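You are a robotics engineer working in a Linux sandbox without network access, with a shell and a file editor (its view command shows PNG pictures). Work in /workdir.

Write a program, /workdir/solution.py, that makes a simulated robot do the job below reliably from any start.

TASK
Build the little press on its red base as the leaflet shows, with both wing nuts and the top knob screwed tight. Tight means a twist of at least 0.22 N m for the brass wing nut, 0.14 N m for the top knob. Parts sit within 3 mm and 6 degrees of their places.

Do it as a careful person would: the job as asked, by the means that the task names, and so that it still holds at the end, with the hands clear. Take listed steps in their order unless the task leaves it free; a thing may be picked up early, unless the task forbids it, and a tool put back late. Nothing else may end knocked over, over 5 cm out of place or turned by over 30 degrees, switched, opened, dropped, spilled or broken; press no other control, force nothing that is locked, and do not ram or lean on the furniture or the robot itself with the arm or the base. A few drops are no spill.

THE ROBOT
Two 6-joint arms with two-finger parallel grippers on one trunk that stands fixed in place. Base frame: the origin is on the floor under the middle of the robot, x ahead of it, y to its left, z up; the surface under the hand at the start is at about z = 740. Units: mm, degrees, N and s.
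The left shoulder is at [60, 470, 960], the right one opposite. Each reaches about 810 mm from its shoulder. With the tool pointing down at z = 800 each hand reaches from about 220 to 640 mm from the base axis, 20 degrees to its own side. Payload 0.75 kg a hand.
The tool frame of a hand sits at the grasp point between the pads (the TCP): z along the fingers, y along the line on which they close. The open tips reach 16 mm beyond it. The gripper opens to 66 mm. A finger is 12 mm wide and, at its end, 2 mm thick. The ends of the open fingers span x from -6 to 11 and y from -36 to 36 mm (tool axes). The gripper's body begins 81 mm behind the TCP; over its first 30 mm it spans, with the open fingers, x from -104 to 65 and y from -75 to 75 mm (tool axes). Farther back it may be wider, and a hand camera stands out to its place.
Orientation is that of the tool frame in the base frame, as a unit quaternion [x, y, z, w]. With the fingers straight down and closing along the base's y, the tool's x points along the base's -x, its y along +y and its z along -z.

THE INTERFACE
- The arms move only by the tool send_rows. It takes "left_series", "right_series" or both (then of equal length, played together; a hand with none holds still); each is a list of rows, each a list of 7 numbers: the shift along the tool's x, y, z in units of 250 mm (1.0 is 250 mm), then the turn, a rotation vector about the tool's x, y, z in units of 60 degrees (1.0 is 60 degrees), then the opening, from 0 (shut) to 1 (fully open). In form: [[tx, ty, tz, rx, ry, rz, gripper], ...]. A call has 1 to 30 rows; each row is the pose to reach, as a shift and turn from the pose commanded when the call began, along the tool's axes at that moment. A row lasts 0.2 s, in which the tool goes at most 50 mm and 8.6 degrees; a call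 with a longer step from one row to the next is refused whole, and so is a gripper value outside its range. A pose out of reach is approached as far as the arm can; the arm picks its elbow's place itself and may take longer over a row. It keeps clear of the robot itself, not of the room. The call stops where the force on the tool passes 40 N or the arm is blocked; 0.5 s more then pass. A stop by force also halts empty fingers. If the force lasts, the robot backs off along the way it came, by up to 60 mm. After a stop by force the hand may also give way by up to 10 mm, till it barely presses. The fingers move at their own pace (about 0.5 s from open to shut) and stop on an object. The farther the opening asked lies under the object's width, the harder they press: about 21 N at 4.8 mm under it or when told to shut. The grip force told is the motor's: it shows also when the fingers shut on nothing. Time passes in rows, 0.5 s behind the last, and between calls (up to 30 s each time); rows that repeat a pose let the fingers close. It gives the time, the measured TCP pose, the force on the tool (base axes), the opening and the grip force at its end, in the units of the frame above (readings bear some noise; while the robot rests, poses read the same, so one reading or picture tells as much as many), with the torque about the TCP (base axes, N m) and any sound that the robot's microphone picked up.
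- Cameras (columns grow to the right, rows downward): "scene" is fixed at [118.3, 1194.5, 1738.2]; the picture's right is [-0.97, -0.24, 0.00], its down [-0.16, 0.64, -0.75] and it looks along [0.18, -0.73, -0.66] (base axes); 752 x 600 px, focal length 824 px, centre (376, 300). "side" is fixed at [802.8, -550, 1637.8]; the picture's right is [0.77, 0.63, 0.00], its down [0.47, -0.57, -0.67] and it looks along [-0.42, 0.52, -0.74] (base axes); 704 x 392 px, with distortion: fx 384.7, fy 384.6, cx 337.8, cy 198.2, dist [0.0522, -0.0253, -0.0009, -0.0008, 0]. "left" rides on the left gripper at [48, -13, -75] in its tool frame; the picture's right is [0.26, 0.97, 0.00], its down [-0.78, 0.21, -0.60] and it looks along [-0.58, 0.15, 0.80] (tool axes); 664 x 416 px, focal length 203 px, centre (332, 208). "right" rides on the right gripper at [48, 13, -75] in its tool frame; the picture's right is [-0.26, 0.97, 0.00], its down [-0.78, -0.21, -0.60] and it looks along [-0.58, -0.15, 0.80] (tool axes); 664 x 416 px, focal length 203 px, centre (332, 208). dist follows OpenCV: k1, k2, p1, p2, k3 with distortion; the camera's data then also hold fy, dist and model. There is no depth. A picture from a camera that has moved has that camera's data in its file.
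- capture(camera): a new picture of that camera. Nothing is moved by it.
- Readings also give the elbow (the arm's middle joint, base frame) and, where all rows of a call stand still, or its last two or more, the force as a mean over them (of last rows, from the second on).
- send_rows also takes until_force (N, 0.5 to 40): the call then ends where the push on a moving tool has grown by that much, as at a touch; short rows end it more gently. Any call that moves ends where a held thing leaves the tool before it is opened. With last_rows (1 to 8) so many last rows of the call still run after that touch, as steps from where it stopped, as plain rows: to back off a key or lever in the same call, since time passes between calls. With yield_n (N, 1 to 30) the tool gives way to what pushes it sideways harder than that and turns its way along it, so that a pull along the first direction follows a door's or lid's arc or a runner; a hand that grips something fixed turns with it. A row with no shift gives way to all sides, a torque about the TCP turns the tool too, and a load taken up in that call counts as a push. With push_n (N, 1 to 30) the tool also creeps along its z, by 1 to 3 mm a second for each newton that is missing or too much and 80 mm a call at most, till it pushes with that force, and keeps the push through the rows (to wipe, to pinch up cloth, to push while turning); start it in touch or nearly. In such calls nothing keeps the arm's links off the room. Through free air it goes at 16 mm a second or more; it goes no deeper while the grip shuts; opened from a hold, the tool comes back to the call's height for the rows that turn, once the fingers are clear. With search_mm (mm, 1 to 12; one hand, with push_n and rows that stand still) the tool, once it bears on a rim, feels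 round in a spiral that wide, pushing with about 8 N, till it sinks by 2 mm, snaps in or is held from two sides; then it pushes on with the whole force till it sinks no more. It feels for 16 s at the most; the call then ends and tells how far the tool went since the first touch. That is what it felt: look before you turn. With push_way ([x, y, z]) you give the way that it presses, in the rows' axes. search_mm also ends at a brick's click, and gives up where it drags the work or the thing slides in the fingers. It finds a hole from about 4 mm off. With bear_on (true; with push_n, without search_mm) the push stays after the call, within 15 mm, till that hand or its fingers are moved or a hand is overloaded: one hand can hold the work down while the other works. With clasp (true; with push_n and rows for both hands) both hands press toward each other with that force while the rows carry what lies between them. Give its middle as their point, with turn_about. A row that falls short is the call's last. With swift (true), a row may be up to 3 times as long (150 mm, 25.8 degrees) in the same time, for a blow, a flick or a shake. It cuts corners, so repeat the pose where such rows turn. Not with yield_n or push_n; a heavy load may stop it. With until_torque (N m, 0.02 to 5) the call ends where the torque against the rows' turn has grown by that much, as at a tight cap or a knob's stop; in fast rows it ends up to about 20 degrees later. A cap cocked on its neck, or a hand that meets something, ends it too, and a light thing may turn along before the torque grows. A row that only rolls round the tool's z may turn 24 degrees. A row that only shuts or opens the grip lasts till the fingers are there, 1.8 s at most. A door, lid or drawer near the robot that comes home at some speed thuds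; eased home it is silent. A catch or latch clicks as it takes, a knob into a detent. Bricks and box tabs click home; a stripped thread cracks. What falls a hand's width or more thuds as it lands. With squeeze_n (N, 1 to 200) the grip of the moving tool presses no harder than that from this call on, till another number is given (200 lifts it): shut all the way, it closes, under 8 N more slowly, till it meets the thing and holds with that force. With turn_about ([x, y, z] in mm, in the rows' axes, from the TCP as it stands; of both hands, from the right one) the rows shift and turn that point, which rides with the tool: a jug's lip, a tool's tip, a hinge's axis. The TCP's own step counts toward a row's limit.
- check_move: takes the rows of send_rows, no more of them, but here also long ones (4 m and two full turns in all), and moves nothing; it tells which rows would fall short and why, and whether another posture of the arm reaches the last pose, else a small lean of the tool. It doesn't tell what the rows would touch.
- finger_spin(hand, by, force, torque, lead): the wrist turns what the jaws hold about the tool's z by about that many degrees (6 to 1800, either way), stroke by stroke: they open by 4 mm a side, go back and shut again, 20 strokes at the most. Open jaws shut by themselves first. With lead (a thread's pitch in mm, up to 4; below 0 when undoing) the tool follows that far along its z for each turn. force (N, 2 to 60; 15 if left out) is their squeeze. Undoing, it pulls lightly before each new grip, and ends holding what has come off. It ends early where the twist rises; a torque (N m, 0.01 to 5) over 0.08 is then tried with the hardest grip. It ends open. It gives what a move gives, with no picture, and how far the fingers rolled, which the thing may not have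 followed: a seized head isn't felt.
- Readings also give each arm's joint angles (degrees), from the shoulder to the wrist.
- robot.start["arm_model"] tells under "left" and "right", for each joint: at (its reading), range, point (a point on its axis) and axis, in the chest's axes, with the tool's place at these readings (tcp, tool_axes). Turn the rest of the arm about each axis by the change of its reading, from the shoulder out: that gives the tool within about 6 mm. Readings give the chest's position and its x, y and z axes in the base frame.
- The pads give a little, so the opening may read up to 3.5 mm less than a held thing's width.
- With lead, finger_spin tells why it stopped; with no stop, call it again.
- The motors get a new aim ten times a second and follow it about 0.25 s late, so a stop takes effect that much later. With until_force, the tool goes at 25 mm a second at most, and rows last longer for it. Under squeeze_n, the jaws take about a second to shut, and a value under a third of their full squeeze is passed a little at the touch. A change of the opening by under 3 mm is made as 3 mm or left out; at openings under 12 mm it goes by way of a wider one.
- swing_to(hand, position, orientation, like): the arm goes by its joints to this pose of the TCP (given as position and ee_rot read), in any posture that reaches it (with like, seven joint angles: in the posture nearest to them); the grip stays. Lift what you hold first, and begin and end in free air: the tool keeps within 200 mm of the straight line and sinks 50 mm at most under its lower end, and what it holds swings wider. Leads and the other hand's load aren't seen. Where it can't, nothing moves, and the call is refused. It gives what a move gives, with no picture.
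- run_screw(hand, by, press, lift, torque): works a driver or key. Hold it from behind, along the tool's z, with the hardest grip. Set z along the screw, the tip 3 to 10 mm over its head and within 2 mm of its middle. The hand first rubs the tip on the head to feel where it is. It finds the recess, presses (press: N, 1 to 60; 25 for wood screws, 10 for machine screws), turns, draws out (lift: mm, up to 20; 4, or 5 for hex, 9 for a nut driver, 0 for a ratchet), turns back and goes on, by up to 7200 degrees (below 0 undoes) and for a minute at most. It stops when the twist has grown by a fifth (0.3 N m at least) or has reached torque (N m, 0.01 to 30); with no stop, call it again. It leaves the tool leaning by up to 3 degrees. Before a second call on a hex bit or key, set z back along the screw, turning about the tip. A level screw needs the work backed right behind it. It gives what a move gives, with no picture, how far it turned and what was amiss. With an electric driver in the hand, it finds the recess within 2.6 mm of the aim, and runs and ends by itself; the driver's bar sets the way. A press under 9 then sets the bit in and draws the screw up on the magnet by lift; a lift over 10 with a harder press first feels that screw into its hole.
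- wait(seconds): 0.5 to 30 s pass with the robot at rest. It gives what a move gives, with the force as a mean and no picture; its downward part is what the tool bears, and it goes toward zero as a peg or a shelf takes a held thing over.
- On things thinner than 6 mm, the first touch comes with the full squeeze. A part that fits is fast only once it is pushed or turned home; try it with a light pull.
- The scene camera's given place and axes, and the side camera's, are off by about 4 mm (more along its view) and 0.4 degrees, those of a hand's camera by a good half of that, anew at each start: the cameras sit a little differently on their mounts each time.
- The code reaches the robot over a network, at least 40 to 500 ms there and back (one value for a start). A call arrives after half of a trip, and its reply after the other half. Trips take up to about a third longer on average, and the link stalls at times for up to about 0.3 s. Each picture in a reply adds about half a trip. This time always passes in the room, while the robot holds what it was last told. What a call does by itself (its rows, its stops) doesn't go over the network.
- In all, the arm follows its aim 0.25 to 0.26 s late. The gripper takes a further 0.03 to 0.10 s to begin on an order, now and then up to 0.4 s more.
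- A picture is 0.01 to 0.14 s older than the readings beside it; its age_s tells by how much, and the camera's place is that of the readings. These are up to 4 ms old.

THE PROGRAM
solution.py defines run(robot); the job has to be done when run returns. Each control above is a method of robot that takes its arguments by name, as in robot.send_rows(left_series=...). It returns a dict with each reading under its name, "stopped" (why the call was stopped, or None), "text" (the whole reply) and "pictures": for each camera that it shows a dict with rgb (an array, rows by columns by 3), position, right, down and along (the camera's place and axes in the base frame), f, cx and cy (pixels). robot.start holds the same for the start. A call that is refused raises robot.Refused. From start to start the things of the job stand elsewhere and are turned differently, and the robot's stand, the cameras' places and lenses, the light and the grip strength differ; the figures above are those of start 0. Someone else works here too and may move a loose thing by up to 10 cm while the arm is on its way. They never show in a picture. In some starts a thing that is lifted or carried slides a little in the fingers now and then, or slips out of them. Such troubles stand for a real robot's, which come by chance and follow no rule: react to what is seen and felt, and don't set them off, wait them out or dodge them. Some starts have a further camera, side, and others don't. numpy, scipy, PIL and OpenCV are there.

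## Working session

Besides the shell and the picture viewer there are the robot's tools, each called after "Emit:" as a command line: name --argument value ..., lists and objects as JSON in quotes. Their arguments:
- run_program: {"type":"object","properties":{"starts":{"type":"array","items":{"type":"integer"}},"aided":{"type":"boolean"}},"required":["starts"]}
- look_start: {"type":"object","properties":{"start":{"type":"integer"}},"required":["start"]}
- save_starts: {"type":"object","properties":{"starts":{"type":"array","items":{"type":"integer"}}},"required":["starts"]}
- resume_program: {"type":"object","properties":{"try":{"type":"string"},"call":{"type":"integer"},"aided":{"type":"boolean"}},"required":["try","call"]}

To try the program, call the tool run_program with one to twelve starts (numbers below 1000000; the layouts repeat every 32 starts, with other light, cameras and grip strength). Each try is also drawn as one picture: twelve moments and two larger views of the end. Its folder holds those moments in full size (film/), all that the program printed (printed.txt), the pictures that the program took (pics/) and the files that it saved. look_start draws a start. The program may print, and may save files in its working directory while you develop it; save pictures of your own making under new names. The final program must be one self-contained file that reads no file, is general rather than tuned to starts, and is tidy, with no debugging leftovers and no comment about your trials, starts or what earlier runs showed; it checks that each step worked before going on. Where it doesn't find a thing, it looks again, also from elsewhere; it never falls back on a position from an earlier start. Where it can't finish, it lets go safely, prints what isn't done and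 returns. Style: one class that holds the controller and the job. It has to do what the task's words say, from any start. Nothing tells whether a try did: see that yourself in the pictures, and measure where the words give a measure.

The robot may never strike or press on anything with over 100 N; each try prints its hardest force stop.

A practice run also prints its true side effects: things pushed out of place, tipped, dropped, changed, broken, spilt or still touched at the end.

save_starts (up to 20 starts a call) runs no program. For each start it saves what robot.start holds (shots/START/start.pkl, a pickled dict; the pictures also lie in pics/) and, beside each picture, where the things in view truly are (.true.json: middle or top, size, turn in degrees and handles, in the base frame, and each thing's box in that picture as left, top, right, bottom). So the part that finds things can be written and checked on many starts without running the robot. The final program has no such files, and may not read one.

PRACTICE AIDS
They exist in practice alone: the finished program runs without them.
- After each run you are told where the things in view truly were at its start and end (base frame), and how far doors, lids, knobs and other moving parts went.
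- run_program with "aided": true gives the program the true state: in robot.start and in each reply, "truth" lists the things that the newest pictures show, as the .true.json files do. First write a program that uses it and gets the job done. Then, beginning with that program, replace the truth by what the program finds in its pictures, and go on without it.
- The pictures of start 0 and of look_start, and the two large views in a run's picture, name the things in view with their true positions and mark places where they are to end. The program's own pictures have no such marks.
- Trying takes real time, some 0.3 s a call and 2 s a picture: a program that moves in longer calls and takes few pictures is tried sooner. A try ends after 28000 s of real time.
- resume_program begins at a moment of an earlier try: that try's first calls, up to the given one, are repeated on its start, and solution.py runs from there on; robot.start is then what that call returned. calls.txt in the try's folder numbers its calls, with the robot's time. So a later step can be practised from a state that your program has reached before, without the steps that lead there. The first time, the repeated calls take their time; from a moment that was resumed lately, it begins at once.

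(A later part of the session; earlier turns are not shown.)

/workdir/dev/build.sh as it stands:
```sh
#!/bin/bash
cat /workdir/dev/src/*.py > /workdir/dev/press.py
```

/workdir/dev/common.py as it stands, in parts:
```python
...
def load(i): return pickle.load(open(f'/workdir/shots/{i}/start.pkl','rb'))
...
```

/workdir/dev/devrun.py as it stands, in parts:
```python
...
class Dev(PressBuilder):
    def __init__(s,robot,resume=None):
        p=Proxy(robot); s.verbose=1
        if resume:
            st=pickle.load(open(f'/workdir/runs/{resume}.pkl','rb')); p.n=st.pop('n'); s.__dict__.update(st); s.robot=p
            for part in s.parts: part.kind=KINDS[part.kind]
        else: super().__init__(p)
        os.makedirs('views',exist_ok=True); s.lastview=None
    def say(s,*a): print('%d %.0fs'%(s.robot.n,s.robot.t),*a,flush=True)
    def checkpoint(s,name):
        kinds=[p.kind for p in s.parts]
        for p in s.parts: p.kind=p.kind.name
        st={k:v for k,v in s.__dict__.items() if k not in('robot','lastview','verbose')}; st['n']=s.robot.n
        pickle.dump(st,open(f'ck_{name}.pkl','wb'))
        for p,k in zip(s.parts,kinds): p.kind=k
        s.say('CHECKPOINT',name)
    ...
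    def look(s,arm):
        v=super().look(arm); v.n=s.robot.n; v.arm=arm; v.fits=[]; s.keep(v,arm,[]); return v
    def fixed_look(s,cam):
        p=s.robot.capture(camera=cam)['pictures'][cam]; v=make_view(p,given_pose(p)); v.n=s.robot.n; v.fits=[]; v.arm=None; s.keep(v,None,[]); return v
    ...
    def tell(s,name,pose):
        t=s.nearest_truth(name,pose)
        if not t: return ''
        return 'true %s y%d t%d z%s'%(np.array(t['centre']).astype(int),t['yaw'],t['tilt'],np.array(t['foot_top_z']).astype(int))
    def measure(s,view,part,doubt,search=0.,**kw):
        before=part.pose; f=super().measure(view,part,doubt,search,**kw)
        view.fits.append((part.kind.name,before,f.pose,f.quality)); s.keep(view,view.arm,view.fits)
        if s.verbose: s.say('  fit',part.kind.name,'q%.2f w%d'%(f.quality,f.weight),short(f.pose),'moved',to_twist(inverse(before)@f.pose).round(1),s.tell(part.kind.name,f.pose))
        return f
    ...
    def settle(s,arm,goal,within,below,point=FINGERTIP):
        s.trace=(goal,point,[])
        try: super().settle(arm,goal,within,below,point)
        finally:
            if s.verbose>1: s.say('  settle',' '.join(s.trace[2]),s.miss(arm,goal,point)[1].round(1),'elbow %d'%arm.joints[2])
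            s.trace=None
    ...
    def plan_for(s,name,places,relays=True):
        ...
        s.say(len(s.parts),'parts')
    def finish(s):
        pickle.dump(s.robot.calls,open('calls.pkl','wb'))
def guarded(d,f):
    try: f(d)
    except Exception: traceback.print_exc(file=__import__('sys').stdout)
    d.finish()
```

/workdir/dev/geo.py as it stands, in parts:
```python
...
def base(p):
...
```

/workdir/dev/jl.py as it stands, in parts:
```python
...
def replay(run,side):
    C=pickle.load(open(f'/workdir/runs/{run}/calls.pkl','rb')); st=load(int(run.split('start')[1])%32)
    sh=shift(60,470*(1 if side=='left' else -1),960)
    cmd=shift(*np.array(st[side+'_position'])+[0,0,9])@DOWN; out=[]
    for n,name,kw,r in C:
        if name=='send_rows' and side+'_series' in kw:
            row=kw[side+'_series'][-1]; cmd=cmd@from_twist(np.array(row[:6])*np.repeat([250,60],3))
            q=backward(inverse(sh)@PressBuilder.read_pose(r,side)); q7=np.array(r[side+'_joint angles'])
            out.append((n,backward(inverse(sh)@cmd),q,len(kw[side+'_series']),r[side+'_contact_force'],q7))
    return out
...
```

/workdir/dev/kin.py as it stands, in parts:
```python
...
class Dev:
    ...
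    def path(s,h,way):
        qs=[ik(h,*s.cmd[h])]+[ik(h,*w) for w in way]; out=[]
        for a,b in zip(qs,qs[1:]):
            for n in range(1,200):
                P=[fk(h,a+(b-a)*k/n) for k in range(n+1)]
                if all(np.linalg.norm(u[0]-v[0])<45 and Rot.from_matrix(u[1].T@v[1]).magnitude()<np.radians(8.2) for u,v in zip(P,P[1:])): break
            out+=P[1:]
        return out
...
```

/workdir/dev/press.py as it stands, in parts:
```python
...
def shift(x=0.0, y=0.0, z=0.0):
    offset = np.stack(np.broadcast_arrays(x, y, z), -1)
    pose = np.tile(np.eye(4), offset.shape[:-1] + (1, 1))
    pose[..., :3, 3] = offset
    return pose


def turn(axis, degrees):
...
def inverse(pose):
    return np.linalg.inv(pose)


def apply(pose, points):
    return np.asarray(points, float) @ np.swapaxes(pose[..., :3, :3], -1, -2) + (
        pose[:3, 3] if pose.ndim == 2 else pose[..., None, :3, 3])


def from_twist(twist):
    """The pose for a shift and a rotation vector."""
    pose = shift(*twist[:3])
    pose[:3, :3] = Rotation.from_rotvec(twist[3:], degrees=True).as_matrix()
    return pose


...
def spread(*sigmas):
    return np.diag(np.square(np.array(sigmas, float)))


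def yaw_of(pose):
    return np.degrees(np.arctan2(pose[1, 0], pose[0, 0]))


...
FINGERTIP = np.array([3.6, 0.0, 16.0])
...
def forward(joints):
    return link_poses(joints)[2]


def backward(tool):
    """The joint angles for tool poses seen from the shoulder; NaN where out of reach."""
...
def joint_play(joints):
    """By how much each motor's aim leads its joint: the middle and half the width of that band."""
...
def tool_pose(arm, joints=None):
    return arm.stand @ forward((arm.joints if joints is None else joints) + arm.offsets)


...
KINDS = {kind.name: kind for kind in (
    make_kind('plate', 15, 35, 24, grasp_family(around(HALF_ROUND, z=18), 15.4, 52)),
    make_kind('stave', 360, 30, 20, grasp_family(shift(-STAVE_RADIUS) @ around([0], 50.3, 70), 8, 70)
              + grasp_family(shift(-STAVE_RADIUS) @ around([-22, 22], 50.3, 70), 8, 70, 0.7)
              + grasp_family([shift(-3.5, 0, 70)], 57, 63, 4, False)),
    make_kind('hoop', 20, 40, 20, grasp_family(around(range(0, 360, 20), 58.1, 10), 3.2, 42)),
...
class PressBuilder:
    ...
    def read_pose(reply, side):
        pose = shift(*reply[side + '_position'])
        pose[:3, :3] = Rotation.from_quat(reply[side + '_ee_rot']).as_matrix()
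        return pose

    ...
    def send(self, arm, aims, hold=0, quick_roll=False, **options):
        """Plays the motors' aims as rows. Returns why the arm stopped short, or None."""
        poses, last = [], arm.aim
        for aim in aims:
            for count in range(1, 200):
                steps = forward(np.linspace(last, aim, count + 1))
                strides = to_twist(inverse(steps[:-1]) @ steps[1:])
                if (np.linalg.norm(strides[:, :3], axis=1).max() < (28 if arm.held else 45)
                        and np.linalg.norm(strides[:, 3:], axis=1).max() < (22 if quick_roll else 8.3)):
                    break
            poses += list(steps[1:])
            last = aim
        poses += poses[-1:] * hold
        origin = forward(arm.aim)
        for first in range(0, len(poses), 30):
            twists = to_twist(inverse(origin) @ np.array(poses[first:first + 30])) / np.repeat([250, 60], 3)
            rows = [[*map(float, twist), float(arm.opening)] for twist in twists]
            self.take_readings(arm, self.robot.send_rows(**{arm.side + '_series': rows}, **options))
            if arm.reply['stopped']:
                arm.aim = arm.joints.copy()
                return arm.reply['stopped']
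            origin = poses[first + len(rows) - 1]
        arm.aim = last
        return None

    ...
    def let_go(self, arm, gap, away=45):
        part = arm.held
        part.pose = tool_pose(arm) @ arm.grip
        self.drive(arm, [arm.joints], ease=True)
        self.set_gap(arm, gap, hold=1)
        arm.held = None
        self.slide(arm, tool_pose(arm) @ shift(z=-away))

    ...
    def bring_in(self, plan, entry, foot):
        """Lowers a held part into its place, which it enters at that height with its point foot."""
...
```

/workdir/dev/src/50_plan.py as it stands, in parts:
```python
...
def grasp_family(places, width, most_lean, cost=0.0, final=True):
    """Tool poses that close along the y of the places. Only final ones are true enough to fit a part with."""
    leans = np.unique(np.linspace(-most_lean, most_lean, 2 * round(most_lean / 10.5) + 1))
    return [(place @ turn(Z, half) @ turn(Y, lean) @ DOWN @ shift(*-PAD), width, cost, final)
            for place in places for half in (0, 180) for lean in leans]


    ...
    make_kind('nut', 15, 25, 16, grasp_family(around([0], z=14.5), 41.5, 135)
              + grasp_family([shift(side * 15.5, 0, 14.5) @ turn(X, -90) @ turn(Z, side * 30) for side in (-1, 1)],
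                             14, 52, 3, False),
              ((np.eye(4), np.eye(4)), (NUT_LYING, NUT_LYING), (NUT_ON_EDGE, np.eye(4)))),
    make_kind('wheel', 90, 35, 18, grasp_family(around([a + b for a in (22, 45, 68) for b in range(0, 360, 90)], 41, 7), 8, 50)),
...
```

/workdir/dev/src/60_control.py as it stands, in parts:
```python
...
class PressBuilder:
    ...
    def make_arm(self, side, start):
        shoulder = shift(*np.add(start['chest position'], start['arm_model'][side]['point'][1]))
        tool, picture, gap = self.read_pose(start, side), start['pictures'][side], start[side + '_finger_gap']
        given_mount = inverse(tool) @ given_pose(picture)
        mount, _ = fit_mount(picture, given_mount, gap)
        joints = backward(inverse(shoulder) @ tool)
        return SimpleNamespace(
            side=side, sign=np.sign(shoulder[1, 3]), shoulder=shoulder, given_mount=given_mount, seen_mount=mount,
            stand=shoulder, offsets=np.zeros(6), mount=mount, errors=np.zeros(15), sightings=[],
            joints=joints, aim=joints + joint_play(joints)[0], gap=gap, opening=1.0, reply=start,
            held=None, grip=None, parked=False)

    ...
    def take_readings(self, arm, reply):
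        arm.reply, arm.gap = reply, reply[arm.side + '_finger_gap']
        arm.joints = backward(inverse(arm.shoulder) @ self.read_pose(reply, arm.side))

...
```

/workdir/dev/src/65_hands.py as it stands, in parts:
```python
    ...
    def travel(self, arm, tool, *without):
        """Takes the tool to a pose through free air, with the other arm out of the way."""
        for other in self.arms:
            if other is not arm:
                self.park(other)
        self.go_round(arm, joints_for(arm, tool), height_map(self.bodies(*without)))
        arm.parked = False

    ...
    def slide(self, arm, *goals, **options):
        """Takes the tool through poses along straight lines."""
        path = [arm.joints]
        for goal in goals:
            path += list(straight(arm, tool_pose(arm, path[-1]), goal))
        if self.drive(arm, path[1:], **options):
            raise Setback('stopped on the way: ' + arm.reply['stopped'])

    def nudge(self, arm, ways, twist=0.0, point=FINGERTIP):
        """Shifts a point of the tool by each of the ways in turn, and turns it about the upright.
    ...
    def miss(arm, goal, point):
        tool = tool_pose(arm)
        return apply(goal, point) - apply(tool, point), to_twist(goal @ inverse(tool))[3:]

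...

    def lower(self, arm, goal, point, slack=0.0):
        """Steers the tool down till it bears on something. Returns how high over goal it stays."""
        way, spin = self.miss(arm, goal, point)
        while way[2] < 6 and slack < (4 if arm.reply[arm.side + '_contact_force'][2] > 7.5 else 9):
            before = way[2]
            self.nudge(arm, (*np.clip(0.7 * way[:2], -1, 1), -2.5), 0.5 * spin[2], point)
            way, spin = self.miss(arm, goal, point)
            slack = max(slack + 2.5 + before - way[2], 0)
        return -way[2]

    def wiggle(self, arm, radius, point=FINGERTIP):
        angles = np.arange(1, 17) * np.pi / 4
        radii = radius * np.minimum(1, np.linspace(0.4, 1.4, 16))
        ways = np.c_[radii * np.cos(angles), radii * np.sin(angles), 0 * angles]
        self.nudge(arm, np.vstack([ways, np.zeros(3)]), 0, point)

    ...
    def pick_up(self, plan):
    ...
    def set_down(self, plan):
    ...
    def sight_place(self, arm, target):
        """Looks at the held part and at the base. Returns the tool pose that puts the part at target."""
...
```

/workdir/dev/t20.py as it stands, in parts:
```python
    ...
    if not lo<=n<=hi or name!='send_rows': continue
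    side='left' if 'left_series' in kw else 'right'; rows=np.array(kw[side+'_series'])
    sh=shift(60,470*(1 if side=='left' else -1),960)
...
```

View /workdir/runs/014_start0/film.png

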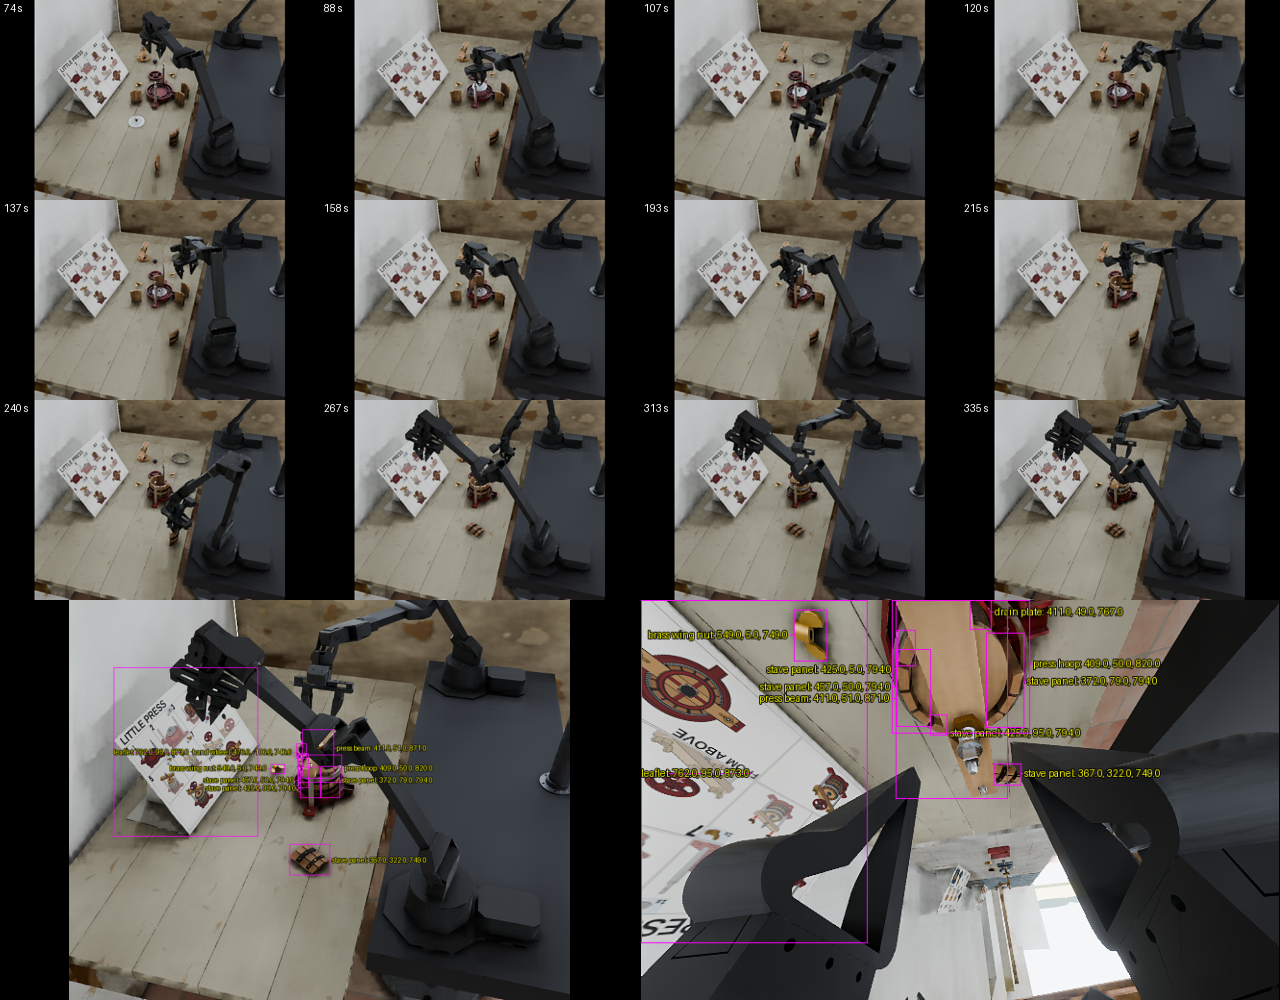

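```bash
cd /workdir
cd dev; python - <<'E'
p='src/65_hands.py'; s=open(p).read()
a=s.index("    def lower("); b=s.index("    def wiggle(")
s=s[:a]+'''    def lower(self, arm, goal, point, slack=0.0):
        """Steers the tool down till it bears on something. Returns how high over goal it stays."""
        way, spin = self.miss(arm, goal, point)
        while way[2] < 6 and slack < (3 if arm.reply[arm.side + '_contact_force'][2] > arm.free_force + 4 else 13):
            before = way[2]
            self.nudge(arm, (*np.clip(0.7 * way[:2], -1, 1), -2.5), 0.5 * spin[2], point)
            way, spin = self.miss(arm, goal, point)
            slack = max(slack + 2.5 + before - way[2], 0)
            if way[2] - before > 2:
                arm.free_force += 0.6 * (arm.reply[arm.side + '_contact_force'][2] - arm.free_force)
        return -way[2]

'''+s[b:]
open(p,'w').write(s)
p='src/60_control.py'; s=open(p).read()
s=s.replace("held=None, grip=None, parked=False)","held=None, grip=None, parked=False, free_force=3.5)")
open(p,'w').write(s)
p='devrun.py'; s=open(p).read()
s=s.replace("            for part in s.parts: part.kind=KINDS[part.kind]\n","            for part in s.parts: part.kind=KINDS[part.kind]\n            for a in s.arms: a.free_force=getattr(a,'free_force',3.5)\n")
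s=s.replace("    def finish(s):",'''    def resync(s,arm):
        s.take_readings(arm,s.robot.start if 'left_position' in s.robot.start else s.robot.wait(seconds=.5)); arm.aim=arm.joints+joint_play(arm.joints)[0]; arm.parked=False
    def state(s,arm,text=''):
        r=arm.reply; T=tool_pose(arm); s.say(text,'tip',apply(inverse(s.base)@T,FINGERTIP).round(1),'yaw %.1f'%yaw_of(T),'lag',(arm.aim-arm.joints).round(1),'F',r[arm.side+'_contact_force'],'T',r[arm.side+'_ft_torque'],'gap',arm.gap)
    def finish(s):''')
open(p,'w').write(s)
E
./build.sh; cat > ../solution.py <<'E'
import sys; sys.path.insert(0,'/workdir/dev')
from devrun import *
def job(d):
    d.verbose=2
    d.resync(d.arms[0]); d.fixed_look('side'); d.say([t for t in d.robot.truth if 'beam' in t['name']])
    while True:
        plan=d.plan_for('nut',[d.base@shift(0,-88,152)]); d.pick_up(plan)
        if plan.final: break
        d.set_down(plan); d.checkpoint('relay%d'%d.robot.n)
    d.checkpoint('nutheld'); arm=plan.arm
    d.travel(arm,shift(z=25)@plan.target@inverse(arm.grip)); goal=d.sight_place(arm,plan.target)
    d.slide(arm,shift(z=20)@goal,shift(z=14)@goal); goal=d.sight_place(arm,plan.target); d.checkpoint('nutover')
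def run(robot): guarded(Dev(robot,'014_start0/ck_beam'),job)
E
```

```text
(no output)
```

Emit:
resume_program --try "014_start0" --call 262 --aided true

```text
start 0: the program ran to its end; ended at 356 s after 9 calls; force stops 1, the hardest at 40 N; side effects: none; picture: runs/015_start0/film.png
truly, at the start (base frame, mm): drain plate middle [471.0, 288.0, 753.0], turned -15.0 degrees; stave panel middle [270.0, 28.0, 780.0], turned -128.0 degrees; stave panel middle [517.0, 142.0, 780.0], turned -66.0 degrees; stave panel middle [296.0, 545.0, 780.0], turned 10.0 degrees; stave panel middle [285.0, 105.0, 780.0], turned -111.0 degrees; stave panel middle [258.0, 379.0, 780.0], turned 150.0 degrees; press hoop middle [361.0, -326.0, 748.0], turned -128.0 degrees; press beam middle [602.0, -274.0, 797.0], turned -86.0 degrees; hand wheel middle [476.0, -106.0, 746.0], turned 157.0 degrees; brass wing nut middle [377.0, -133.0, 749.0], turned 135.0 degrees; brass wing nut middle [549.0, 5.0, 749.0], turned -129.0 degrees; top knob middle [515.0, -244.0, 751.0], turned 50.0 degrees
truly, at the end (base frame, mm): stave panel middle [456.0, 50.0, 794.0], turned -1.0 degrees; stave panel middle [424.0, 94.0, 794.0], turned 71.0 degrees; stave panel middle [423.0, 7.0, 795.0], turned -74.0 degrees; stave panel middle [374.0, 76.0, 795.0], turned 146.0 degrees; stave panel middle [367.0, 322.0, 749.0], turned -110.0 degrees; press hoop middle [410.0, 51.0, 805.0], turned -42.0 degrees; press beam middle [411.0, 51.0, 891.0], turned -90.0 degrees; hand wheel middle [476.0, -106.0, 746.0], turned 157.0 degrees; brass wing nut middle [382.0, -92.0, 749.0], turned -75.0 degrees; brass wing nut middle [549.0, 5.0, 749.0], turned -129.0 degrees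; top knob middle [515.0, -244.0, 751.0], turned 50.0 degrees; leaflet middle [762.0, 95.0, 873.0], turned -96.0 degrees
263 0s [{'name': 'press beam', 'centre': [410.0, 51.0, 891.0], 'size': [210.0, 86.0, 115.0], 'yaw': -90.0, 'tilt': 1, 'foot_top_z': [833.0, 949.0]}]
263 0s PLAN nut right cost 17.0 final False lean 0 0 [368.9 -141.1 749.0 yaw 135.0 tilt 90.0] -> [381.5 -230.0 748.8 yaw -90.0 tilt 90.0]
266 351s   fit nut q0.52 w152 [370.6 -138.1 748.5 yaw 135.6 tilt 90.1] moved [ 0.9 -0.5  3.4  0.1  0.6 -0. ] true [ 377 -133  749] y135 t90 z[740 758]
268 352s   fit nut q0.57 w150 [370.4 -138.0 749.4 yaw 135.3 tilt 90.2] moved [ 0.3  0.9 -0.   0.1 -0.3 -0.1] true [ 377 -133  749] y135 t90 z[740 758]
270 354s   settle S(-3.3 -3.3 2.2) (-0.8 -0.3 -0.7|5) [0.2 0.2 0.2] elbow 90
271 356s   gap 0 -> 0.0 force 17.1
Traceback (most recent call last):
  File "/workdir/dev/devrun.py", line 117, in guarded
    try: f(d)
         ~^^^
  File "solution.py", line 7, in job
    plan=d.plan_for('nut',[d.base@shift(0,-88,152)]); d.pick_up(plan)
                                                      ~~~~~~~~~^^^^^^
  File "/workdir/dev/press.py", line 1034, in pick_up
    raise Setback('missed the grip')
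press.Setback: missed the grip
```

```bash
cd /workdir/dev; python show.py 015_start0 266 268 cols=2 size=600;  python show.py 015_start0 268 full cols=1 size=1000 out=b; python -c "
import cv2; a=cv2.imread('../view/a.png'); b=cv2.imread('../view/b.png'); import numpy as np
W=max(a.shape[1],b.shape[1]); cv2.imwrite('../view/a.png',np.vstack([np.pad(x,((0,0),(0,W-x.shape[1]),(0,0))) for x in (a,b)]))"
```

```text
(no output)
```

View /workdir/view/a.png

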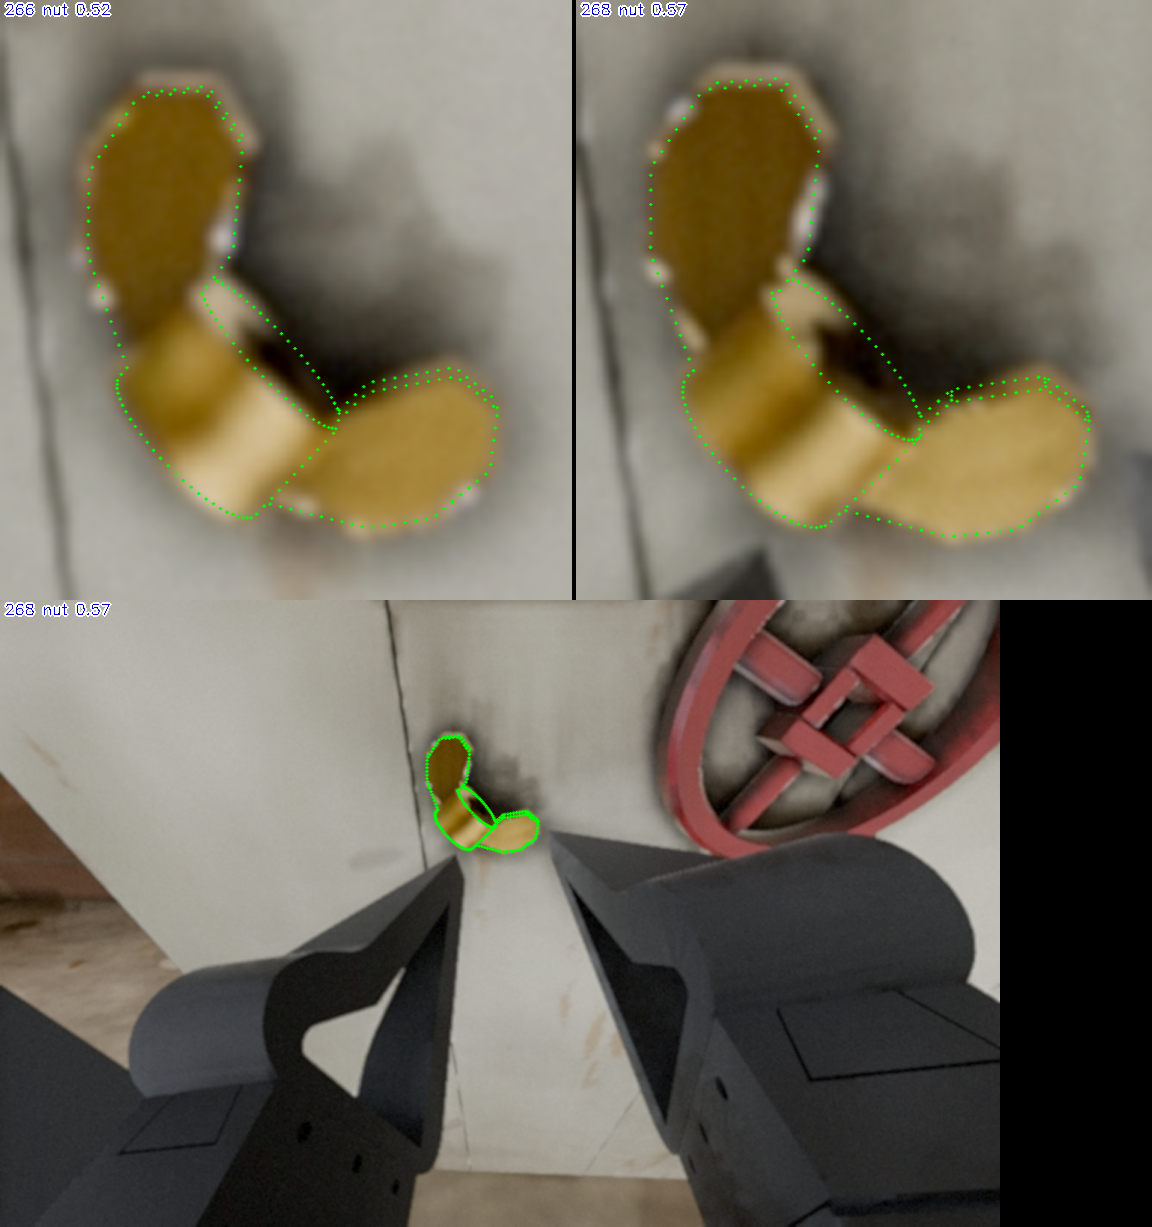

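```bash
cd /workdir/dev; python - <<'E'
p='src/50_plan.py'; s=open(p).read()
s=s.replace("""              + grasp_family([shift(side * 15.5, 0, 14.5) @ turn(X, -90) @ turn(Z, side * 30) for side in (-1, 1)],
                             14, 52, 3, False),
""","""              + grasp_family([shift(z=5.6) @ turn(X, -90)], 11.3, 52, 2, False),
""")
open(p,'w').write(s)
E
./build.sh; cat > ../solution.py <<'E'
import sys; sys.path.insert(0,'/workdir/dev')
from devrun import *
def job(d):
    d.verbose=2
    plan=d.plan_for('beam',[d.base@shift(z=74)@turn(Z,90)]); d.pick_up(plan)
    d.bring_in(plan,31,(0,0,50)); d.let_go(plan.arm,50,70); plan.part.placed=True
    d.measure(d.look(plan.arm),plan.part,spread(2,2,4,1,1,1)); d.checkpoint('beam')
    while True:
        plan=d.plan_for('nut',[d.base@shift(0,-88,152)]); d.pick_up(plan)
        if plan.final: break
        d.set_down(plan); d.checkpoint('relay%d'%d.robot.n)
    d.checkpoint('nutheld'); arm=plan.arm
    d.travel(arm,shift(z=25)@plan.target@inverse(arm.grip)); goal=d.sight_place(arm,plan.target)
    d.slide(arm,shift(z=20)@goal,shift(z=14)@goal); goal=d.sight_place(arm,plan.target); d.target=plan.target; d.checkpoint('nutover')
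    point=arm.grip[:3,3]
    d.settle(arm,shift(z=8)@goal,.6,4,point); d.lower(arm,goal,point); d.state(arm,'down'); d.sight_place(arm,plan.target)
    T0=tool_pose(arm); c=apply(d.base,(0,-88,0))
    for k in range(12):
        if arm.aim[5]>150: break
        aim=forward(arm.aim); p=apply(aim,point)
        d.send(arm,[backward(shift(*p)@turn(Z,-20)@shift(*-p)@shift(z=-.1)@aim)],quick_roll=True); d.state(arm,'turn')
        if k%4==3: d.sight_place(arm,plan.target)
    d.checkpoint('started')
    r=d.robot.finger_spin(hand=arm.side,by=720,lead=1.5); print(r['text']); d.take_readings(arm,r); d.state(arm); d.look(arm); d.say(d.tell('nut',plan.target))
    r=d.robot.finger_spin(hand=arm.side,by=1800,lead=1.5,torque=.3); print(r['text']); d.take_readings(arm,r); d.state(arm); d.look(arm); d.say(d.tell('nut',plan.target))
def run(robot): guarded(Dev(robot,'007_start0/ck_cal'),job)
E
```

```text
(no output)
```

Emit:
resume_program --try "007_start0" --call 26 --aided true

```text
start 0: the program ran to its end; ended at 172 s after 88 calls; force stops 0; side effects: none; picture: runs/016_start0/film.png
truly, at the start (base frame, mm): drain plate middle [471.0, 288.0, 753.0], turned -15.0 degrees; stave panel middle [270.0, 28.0, 780.0], turned -128.0 degrees; stave panel middle [517.0, 142.0, 780.0], turned -66.0 degrees; stave panel middle [296.0, 545.0, 780.0], turned 10.0 degrees; stave panel middle [285.0, 105.0, 780.0], turned -111.0 degrees; stave panel middle [258.0, 379.0, 780.0], turned 150.0 degrees; press hoop middle [361.0, -326.0, 748.0], turned -128.0 degrees; press beam middle [602.0, -274.0, 797.0], turned -86.0 degrees; hand wheel middle [476.0, -106.0, 746.0], turned 157.0 degrees; brass wing nut middle [377.0, -133.0, 749.0], turned 135.0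 degrees; brass wing nut middle [549.0, 5.0, 749.0], turned -129.0 degrees; top knob middle [515.0, -244.0, 751.0], turned 50.0 degrees
truly, at the end (base frame, mm): drain plate middle [471.0, 288.0, 753.0], turned -15.0 degrees; stave panel middle [270.0, 28.0, 780.0], turned -128.0 degrees; stave panel middle [517.0, 142.0, 780.0], turned -66.0 degrees; stave panel middle [296.0, 545.0, 780.0], turned 10.0 degrees; stave panel middle [285.0, 105.0, 780.0], turned -111.0 degrees; stave panel middle [258.0, 379.0, 780.0], turned 150.0 degrees; press hoop middle [361.0, -326.0, 748.0], turned -128.0 degrees; press beam middle [410.0, 50.0, 871.0], turned -90.0 degrees; hand wheel middle [476.0, -106.0, 746.0], turned 157.0 degrees; brass wing nut middle [443.0, -210.0, 748.0], turned -122.0 degrees; brass wing nut middle [549.0, 5.0, 749.0], turned -129.0 degrees; top knob middle [515.0, -244.0, 751.0], turned 50.0 degrees; leaflet middle [762.0, 95.0, 873.0], turned -96.0 degrees
.59 w105 [370.6 -137.4 749.3 yaw 135.1 tilt 90.1] moved [-0.1  0.8  0.4  0.1  0.  -0.1] true [ 377 -133  749] y135 t90 z[740 758]
85 140s   settle S(-1.8 -1.7 6.9) (-0.5 -0.7 2.7|5) (1.2 1.8 1.7|4) (0.2 1.7 1.5|3) (0.3 1.4 0.4|3) (0.1 1.4 0.3|3) (0.7 -0.8 0.3|4) (-1.1 -0.3 0.3|3) (-1.2 -1.2 -0.4|4) (-0.7 -0.9 -0.6|4) (1.4 1.4 -1.4|3) (-0.3 -0.2 -1.5|4) [0.5 0.5 0. ] elbow 92
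86 141s   gap 0 -> 10.7 force 21.2
88 142s   fit nut q0.54 w65 [371.6 -137.0 769.2 yaw 135.3 tilt 89.8] moved [ 0.1  0.5 -0.  -0.   0.  -0.2] true [ 378 -133  769] y135 t90 z[759 778]
90 146s   fit nut q0.57 w65 [459.0 -212.9 775.0 yaw -120.3 tilt 89.9] moved [ 0.3 -0.1  0.1  0.1 -0.   0.4] true [ 448 -211  774] y-121 t90 z[764 784]
94 150s   lower (-0.3 1.4 3.1|4) (-0.5 0.5 1.7|7) (-0.2 0.5 1.6|10) [ 0.   0.3 -0.2]
96 152s   gap 27.3 -> 27.8 force 0.0
98 153s   fit nut q0.41 w118 [454.9 -212.7 748.1 yaw -121.1 tilt 90.0] moved [-0.1 -0.7  5.9 -0.  -1.1  0. ] true [ 443 -210  748] y-122 t119 z[734 761]
98 153s CHECKPOINT relay98
98 153s PLAN nut right cost 8.5 final False lean 38 33 [454.9 -212.7 748.1 yaw -121.1 tilt 90.0] -> [450.4 -210.0 742.6 yaw 90.0 tilt 18.0]
100 161s   fit nut q0.40 w163 [455.1 -212.7 745.7 yaw -122.5 tilt 90.0] moved [-0.2 -2.4 -0.1  0.1 -1.4  0. ] true [ 443 -210  748] y-122 t119 z[734 761]
102 162s   fit nut q0.41 w155 [454.9 -213.1 745.3 yaw -122.8 tilt 90.2] moved [ 0.4 -0.4 -0.1  0.2 -0.2 -0. ] true [ 443 -210  748] y-122 t119 z[734 761]
114 172s   settle S(1.6 -0.1 7.4) (1.3 0.1 4.3|6) (1.5 0.2 4.2|9) (1.5 0.5 4.1|12) (1.6 0.5 4.2|14) (1.7 0.5 4.1|16) (1.8 0.4 4.2|19) (1.9 0.4 4.3|21) (2.1 0.5 4.4|24) (2.3 0.5 4.7|28) (2.2 0.3 4.7|28) (2.4 0.4 4.8|33) [-0.3 -3.1  0.2] elbow 97
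Traceback (most recent call last):
  File "/workdir/dev/devrun.py", line 117, in guarded
    try: f(d)
         ~^^^
  File "solution.py", line 9, in job
    plan=d.plan_for('nut',[d.base@shift(0,-88,152)]); d.pick_up(plan)
                                                      ~~~~~~~~~^^^^^^
  File "/workdir/dev/press.py", line 1030, in pick_up
    self.settle(arm, part.pose @ plan.grasp, 1.0, 2.0)
    ~~~~~~~~~~~^^^^^^^^^^^^^^^^^^^^^^^^^^^^^^^^^^^^^^^
  File "/workdir/dev/devrun.py", line 67, in settle
    try: super().settle(arm,goal,within,below,point)
         ~~~~~~~~~~~~~~^^^^^^^^^^^^^^^^^^^^^^^^^^^^^
  File "/workdir/dev/press.py", line 956, in settle
    raise Setback('the hand does not come to rest in its place')
press.Setback: the hand does not come to rest in its place
```

```bash
cd /workdir/dev; cut -c1-330 ../runs/016_start0/printed.txt | head -24; python show.py 016_start0 88 90 98 100 102 cols=3 size=500
```

```text
26 0s PLAN beam right cost 1.9 final True lean 21 21 [602.0 -274.0 740.0 yaw -86.0 tilt 0.0] -> [410.1 55.2 814.0 yaw -90.0 tilt 0.0]
29 83s   fit beam q0.48 w326 [603.0 -269.2 742.2 yaw -86.7 tilt 0.3] moved [-4.7  1.4  2.2 -0.1 -0.2 -0.7] true [ 602 -274  797] y-86 t0 z[740 855]
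31 84s   fit beam q0.41 w263 [602.6 -269.5 742.4 yaw -86.8 tilt 0.6] moved [ 0.3 -0.4  0.2 -0.4 -0.1 -0.1] true [ 602 -274  797] y-86 t0 z[740 855]
34 87s   settle S(1.4 0.0 8.6) (3.3 0.1 5.9|4) (0.5 0.1 0.7|2) [ 0.2 -0.5  0.1] elbow 51
35 88s   gap 0 -> 31.8 force 21.3
37 89s   fit beam q0.35 w208 [600.8 -271.0 751.8 yaw -87.1 tilt 1.4] moved [-0.4  0.2 -0.3  0.2 -0.1  0.1] true [ 601 -275  807] y-87 t1 z[748 866]
39 95s   fit beam q0.48 w204 [411.9 53.4 868.7 yaw -89.9 tilt 0.4] moved [-0.4  0.4 -0.1  0.3 -0.1  0.1] true [412  47 926] y-90 t1 z[868 984]
39 95s   base q0.61 w49 [-0.4  0.8  0.4 -0.   0.  -0. ]
41 97s   fit beam q0.49 w205 [408.7 53.6 855.9 yaw -90.2 tilt 0.3] moved [ 0.2  0.2 -0.   0.2  0.   0. ] true [410  48 913] y-90 t0 z[856 971]
41 97s   base q0.54 w41 [-0.7  0.2  0.2  0.  -0.  -0. ]
44 100s   settle (0.8 0.6 1.9|-1) (0.0 -0.6 -6.4|-7) S(-0.5 -0.3 3.2) [ 0.1 -0.1  0. ] elbow 33
65 116s   lower (-0.2 0.1 40.4|-1) (-0.8 -0.4 35.9|-1) (-0.5 -0.1 36.1|-1) (-0.0 0.3 33.7|-0) (0.0 0.5 32.0|-1) (0.8 -0.5 27.0|-1) (-0.7 -0.4 25.3|-1) (-0.2 0.1 23.8|-0) (-0.4 -0.6 20.2|-2) (-0.2 -0.5 13.7|-6) (-0.3 -0.6 14.0|-6) (0.2 0.2 14.3|-3) (0.0 -0.1 11.2|-2) (0.3 0.3 10.9|-2) (0.2 -0.0 8.4|-1) (0.3 -0.4 6.1|-2) (0.6 0.1 
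67 118s   gap 50 -> 49.6 force 0.1
69 119s   fit beam q0.56 w303 [408.9 54.7 814.3 yaw -89.8 tilt 0.2] moved [ 1.2 -1.3  0.1 -0.7 -0.9  0.2] true [410  50 871] y-90 t0 z[814 929]
69 119s CHECKPOINT beam
69 119s PLAN nut right cost 15.8 final False lean 0 0 [368.9 -141.1 749.0 yaw 135.0 tilt 90.0] -> [460.0 -215.8 748.8 yaw -120.0 tilt 90.0]
71 129s   fit nut q0.61 w151 [370.3 -137.6 748.4 yaw 135.1 tilt 90.0] moved [ 1.4 -0.6  3.5  0.   0.1 -0.1] true [ 377 -133  749] y135 t90 z[740 758]
73 130s   fit nut q0.59 w105 [370.6 -137.4 749.3 yaw 135.1 tilt 90.1] moved [-0.1  0.8  0.4  0.1  0.  -0.1] true [ 377 -133  749] y135 t90 z[740 758]
85 140s   settle S(-1.8 -1.7 6.9) (-0.5 -0.7 2.7|5) (1.2 1.8 1.7|4) (0.2 1.7 1.5|3) (0.3 1.4 0.4|3) (0.1 1.4 0.3|3) (0.7 -0.8 0.3|4) (-1.1 -0.3 0.3|3) (-1.2 -1.2 -0.4|4) (-0.7 -0.9 -0.6|4) (1.4 1.4 -1.4|3) (-0.3 -0.2 -1.5|4) [0.5 0.5 0. ] elbow 92
86 141s   gap 0 -> 10.7 force 21.2
88 142s   fit nut q0.54 w65 [371.6 -137.0 769.2 yaw 135.3 tilt 89.8] moved [ 0.1  0.5 -0.  -0.   0.  -0.2] true [ 378 -133  769] y135 t90 z[759 778]
90 146s   fit nut q0.57 w65 [459.0 -212.9 775.0 yaw -120.3 tilt 89.9] moved [ 0.3 -0.1  0.1  0.1 -0.   0.4] true [ 448 -211  774] y-121 t90 z[764 784]
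94 150s   lower (-0.3 1.4 3.1|4) (-0.5 0.5 1.7|7) (-0.2 0.5 1.6|10) [ 0.   0.3 -0.2]
96 152s   gap 27.3 -> 27.8 force 0.0
```

View /workdir/view/a.png

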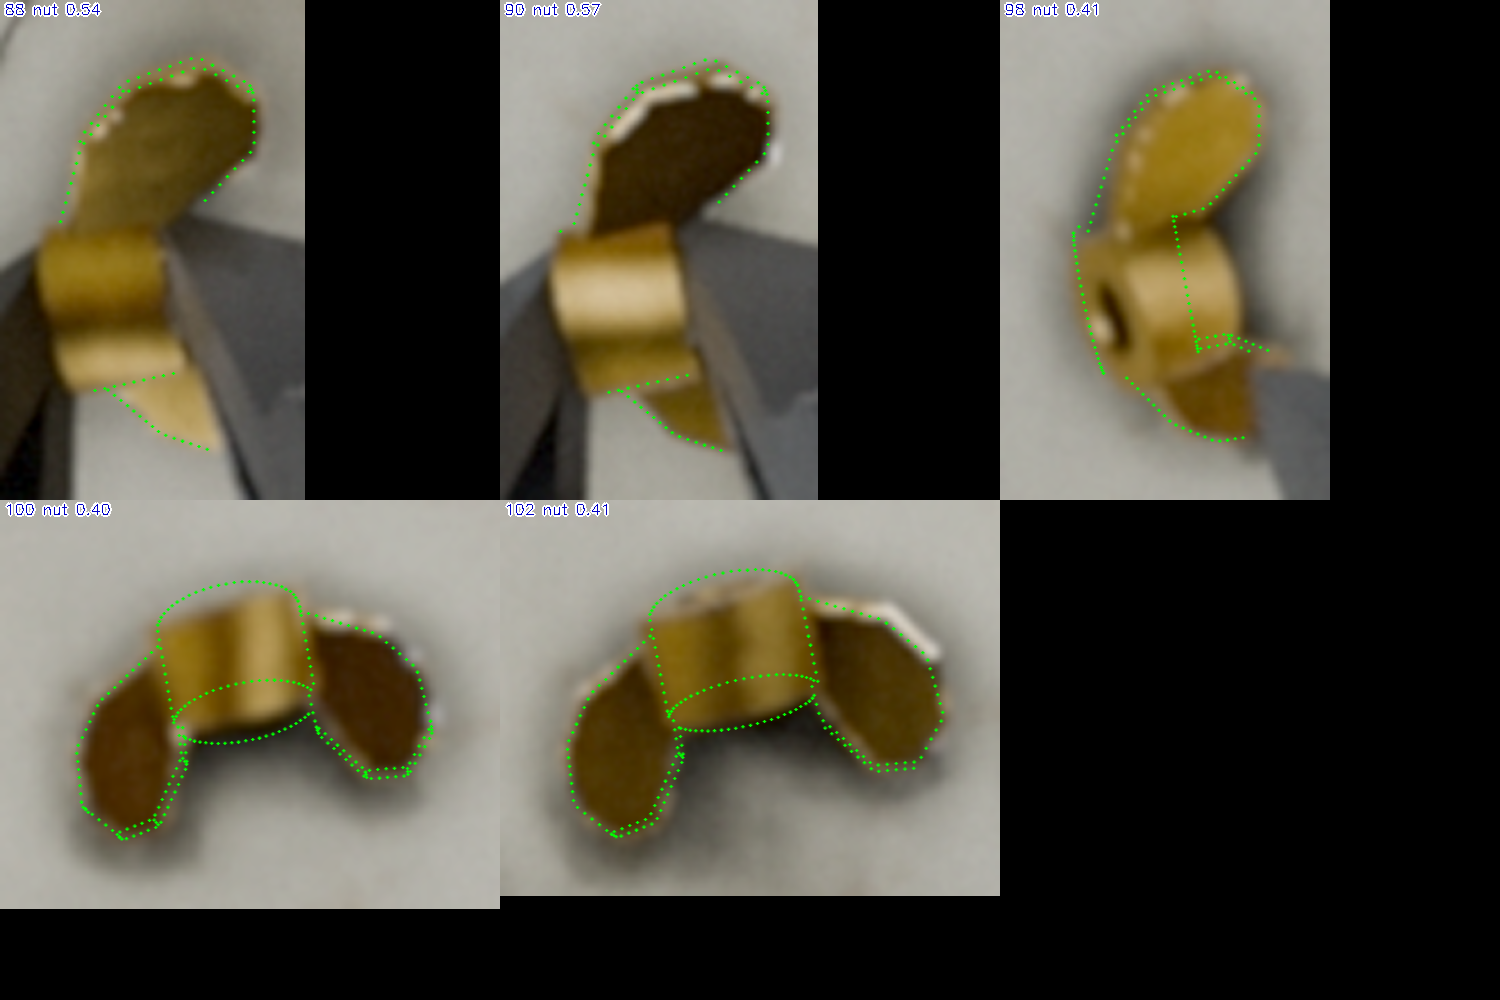

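```bash
cd /workdir/dev; cat > t24.py <<'E'
from dbg import *
import sys
run,ck,lo,hi=sys.argv[1],sys.argv[2],int(sys.argv[3]),int(sys.argv[4])
st=pickle.load(open(f'/workdir/runs/{ck}.pkl','rb')); cmd={a.side:forward(a.aim) for a in st['arms']}; last={}
for n,name,kw,r in pickle.load(open(f'/workdir/runs/{run}/calls.pkl','rb')):
    if name!='send_rows' or n<=st['n']: continue
    side='left' if 'left_series' in kw else 'right'; rows=np.array(kw[side+'_series'])
    cmd[side]=cmd[side]@from_twist(rows[-1,:6]*np.repeat([250,60],3)); sh=shift(60,470*(1 if side=='left' else -1),960)
    T=PressBuilder.read_pose(r,side); q=backward(inverse(sh)@T); a=backward(cmd[side])
    if lo<=n<=hi and side in last: print(n,'daim',(a-last[side][0]).round(2),'dq',(q-last[side][1]).round(2),'lag',(a-q).round(2),r[side+'_contact_force'])
    last[side]=a,q
    if n==hi: print(q,joint_play(q))
E
python t24.py 016_start0 016_start0/ck_beam 72 86
```

```text
72 daim [ 0.5   4.49 -0.39 -0.02 -4.09  0.13] dq [ 0.35  4.44 -0.03  0.01 -3.38  0.2 ] lag [ 0.24 -0.17 -0.47 -0.15 -0.23  0.11] [-6.8, -6.8, 3.9]
74 daim [ 0.06  2.2  -0.09 -0.16 -2.11  0.07] dq [ 0.05  2.27 -0.25 -0.03 -1.76  0.01] lag [ 0.25 -0.24 -0.32 -0.29 -0.57  0.17] [-7.1, -8.0, 4.6]
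75 daim [-0.    0.5   0.02 -0.09 -1.16  0.03] dq [-0.02  0.41  0.21 -0.03 -1.24 -0.23] lag [ 0.26 -0.15 -0.51 -0.35 -0.49  0.43] [-7.3, -8.3, 4.6]
76 daim [-0.    0.2   0.    0.03 -0.41  0.11] dq [ 0.07  0.21 -0.18 -0.01 -0.64  0.18] lag [ 0.2  -0.16 -0.33 -0.32 -0.26  0.36] [-5.1, -6.8, 4.4]
77 daim [-0.    0.13  0.   -0.1   0.44  0.08] dq [ 0.16 -0.04  0.14 -0.2  -0.03  0.28] lag [ 0.04  0.01 -0.46 -0.22  0.21  0.15] [-5.0, -6.5, 3.2]
78 daim [-0.    0.11  0.   -0.35  0.27  0.25] dq [ 0.    0.22 -0.17 -0.11  0.16  0.07] lag [ 0.04 -0.1  -0.29 -0.47  0.31  0.32] [-3.2, -4.3, 3.0]
79 daim [-0.    0.03  0.   -0.25  0.29  0.18] dq [ 0.06 -0.04  0.08 -0.14 -0.08  0.16] lag [-0.03 -0.03 -0.37 -0.57  0.69  0.34] [-0.9, -0.8, 3.1]
80 daim [-0.    0.03  0.   -0.29  0.26  0.2 ] dq [-0.02  0.02 -0.02 -0.63  0.31  0.53] lag [-0.01 -0.02 -0.36 -0.23  0.63  0.01] [-2.9, -4.1, 3.6]
81 daim [-0.    0.01  0.    0.37 -0.04 -0.33] dq [ 0.08  0.   -0.01  0.37  0.24 -0.17] lag [-0.08 -0.01 -0.35 -0.23  0.35 -0.15] [-4.7, -5.2, 2.6]
82 daim [-0.    0.02 -0.   -0.22 -0.25  0.06] dq [-0.03  0.08 -0.   -0.11  0.13 -0.11] lag [-0.05 -0.06 -0.35 -0.34 -0.04  0.02] [-6.0, -7.2, 4.0]
83 daim [ 0.   -0.    0.   -0.03 -0.45  0.07] dq [ 0.02  0.02  0.01 -0.09 -0.17  0.12] lag [-0.07 -0.09 -0.36 -0.28 -0.31 -0.02] [-3.9, -4.6, 4.1]
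84 daim [ 0.   -0.    0.    0.01 -0.31  0.  ] dq [ 0.02  0.09  0.04 -0.06 -1.    0.04] lag [-0.09 -0.18 -0.4  -0.21  0.38 -0.06] [0.9, 1.6, 2.9]
85 daim [-0.    0.   -0.    0.05  0.52 -0.04] dq [ 0.03  0.06 -0.12 -0.03  0.78  0.07] lag [-0.12 -0.24 -0.28 -0.12  0.12 -0.18] [-7.2, -7.9, 3.7]
86 daim [-0.  0.  0.  0.  0.  0.] dq [-0.03  0.02 -0.05  0.14  0.07 -0.02] lag [-0.09 -0.26 -0.23 -0.27  0.05 -0.16] [-3.7, -4.0, 2.4]
[46.97 39.01 92.15 -2.9  50.08 90.59] (array([-0.  , -1.1 , -0.36, -0.02,  0.01, -0.  ]), array([0.13, 0.79, 0.43, 0.14, 0.25, 0.12]))
```

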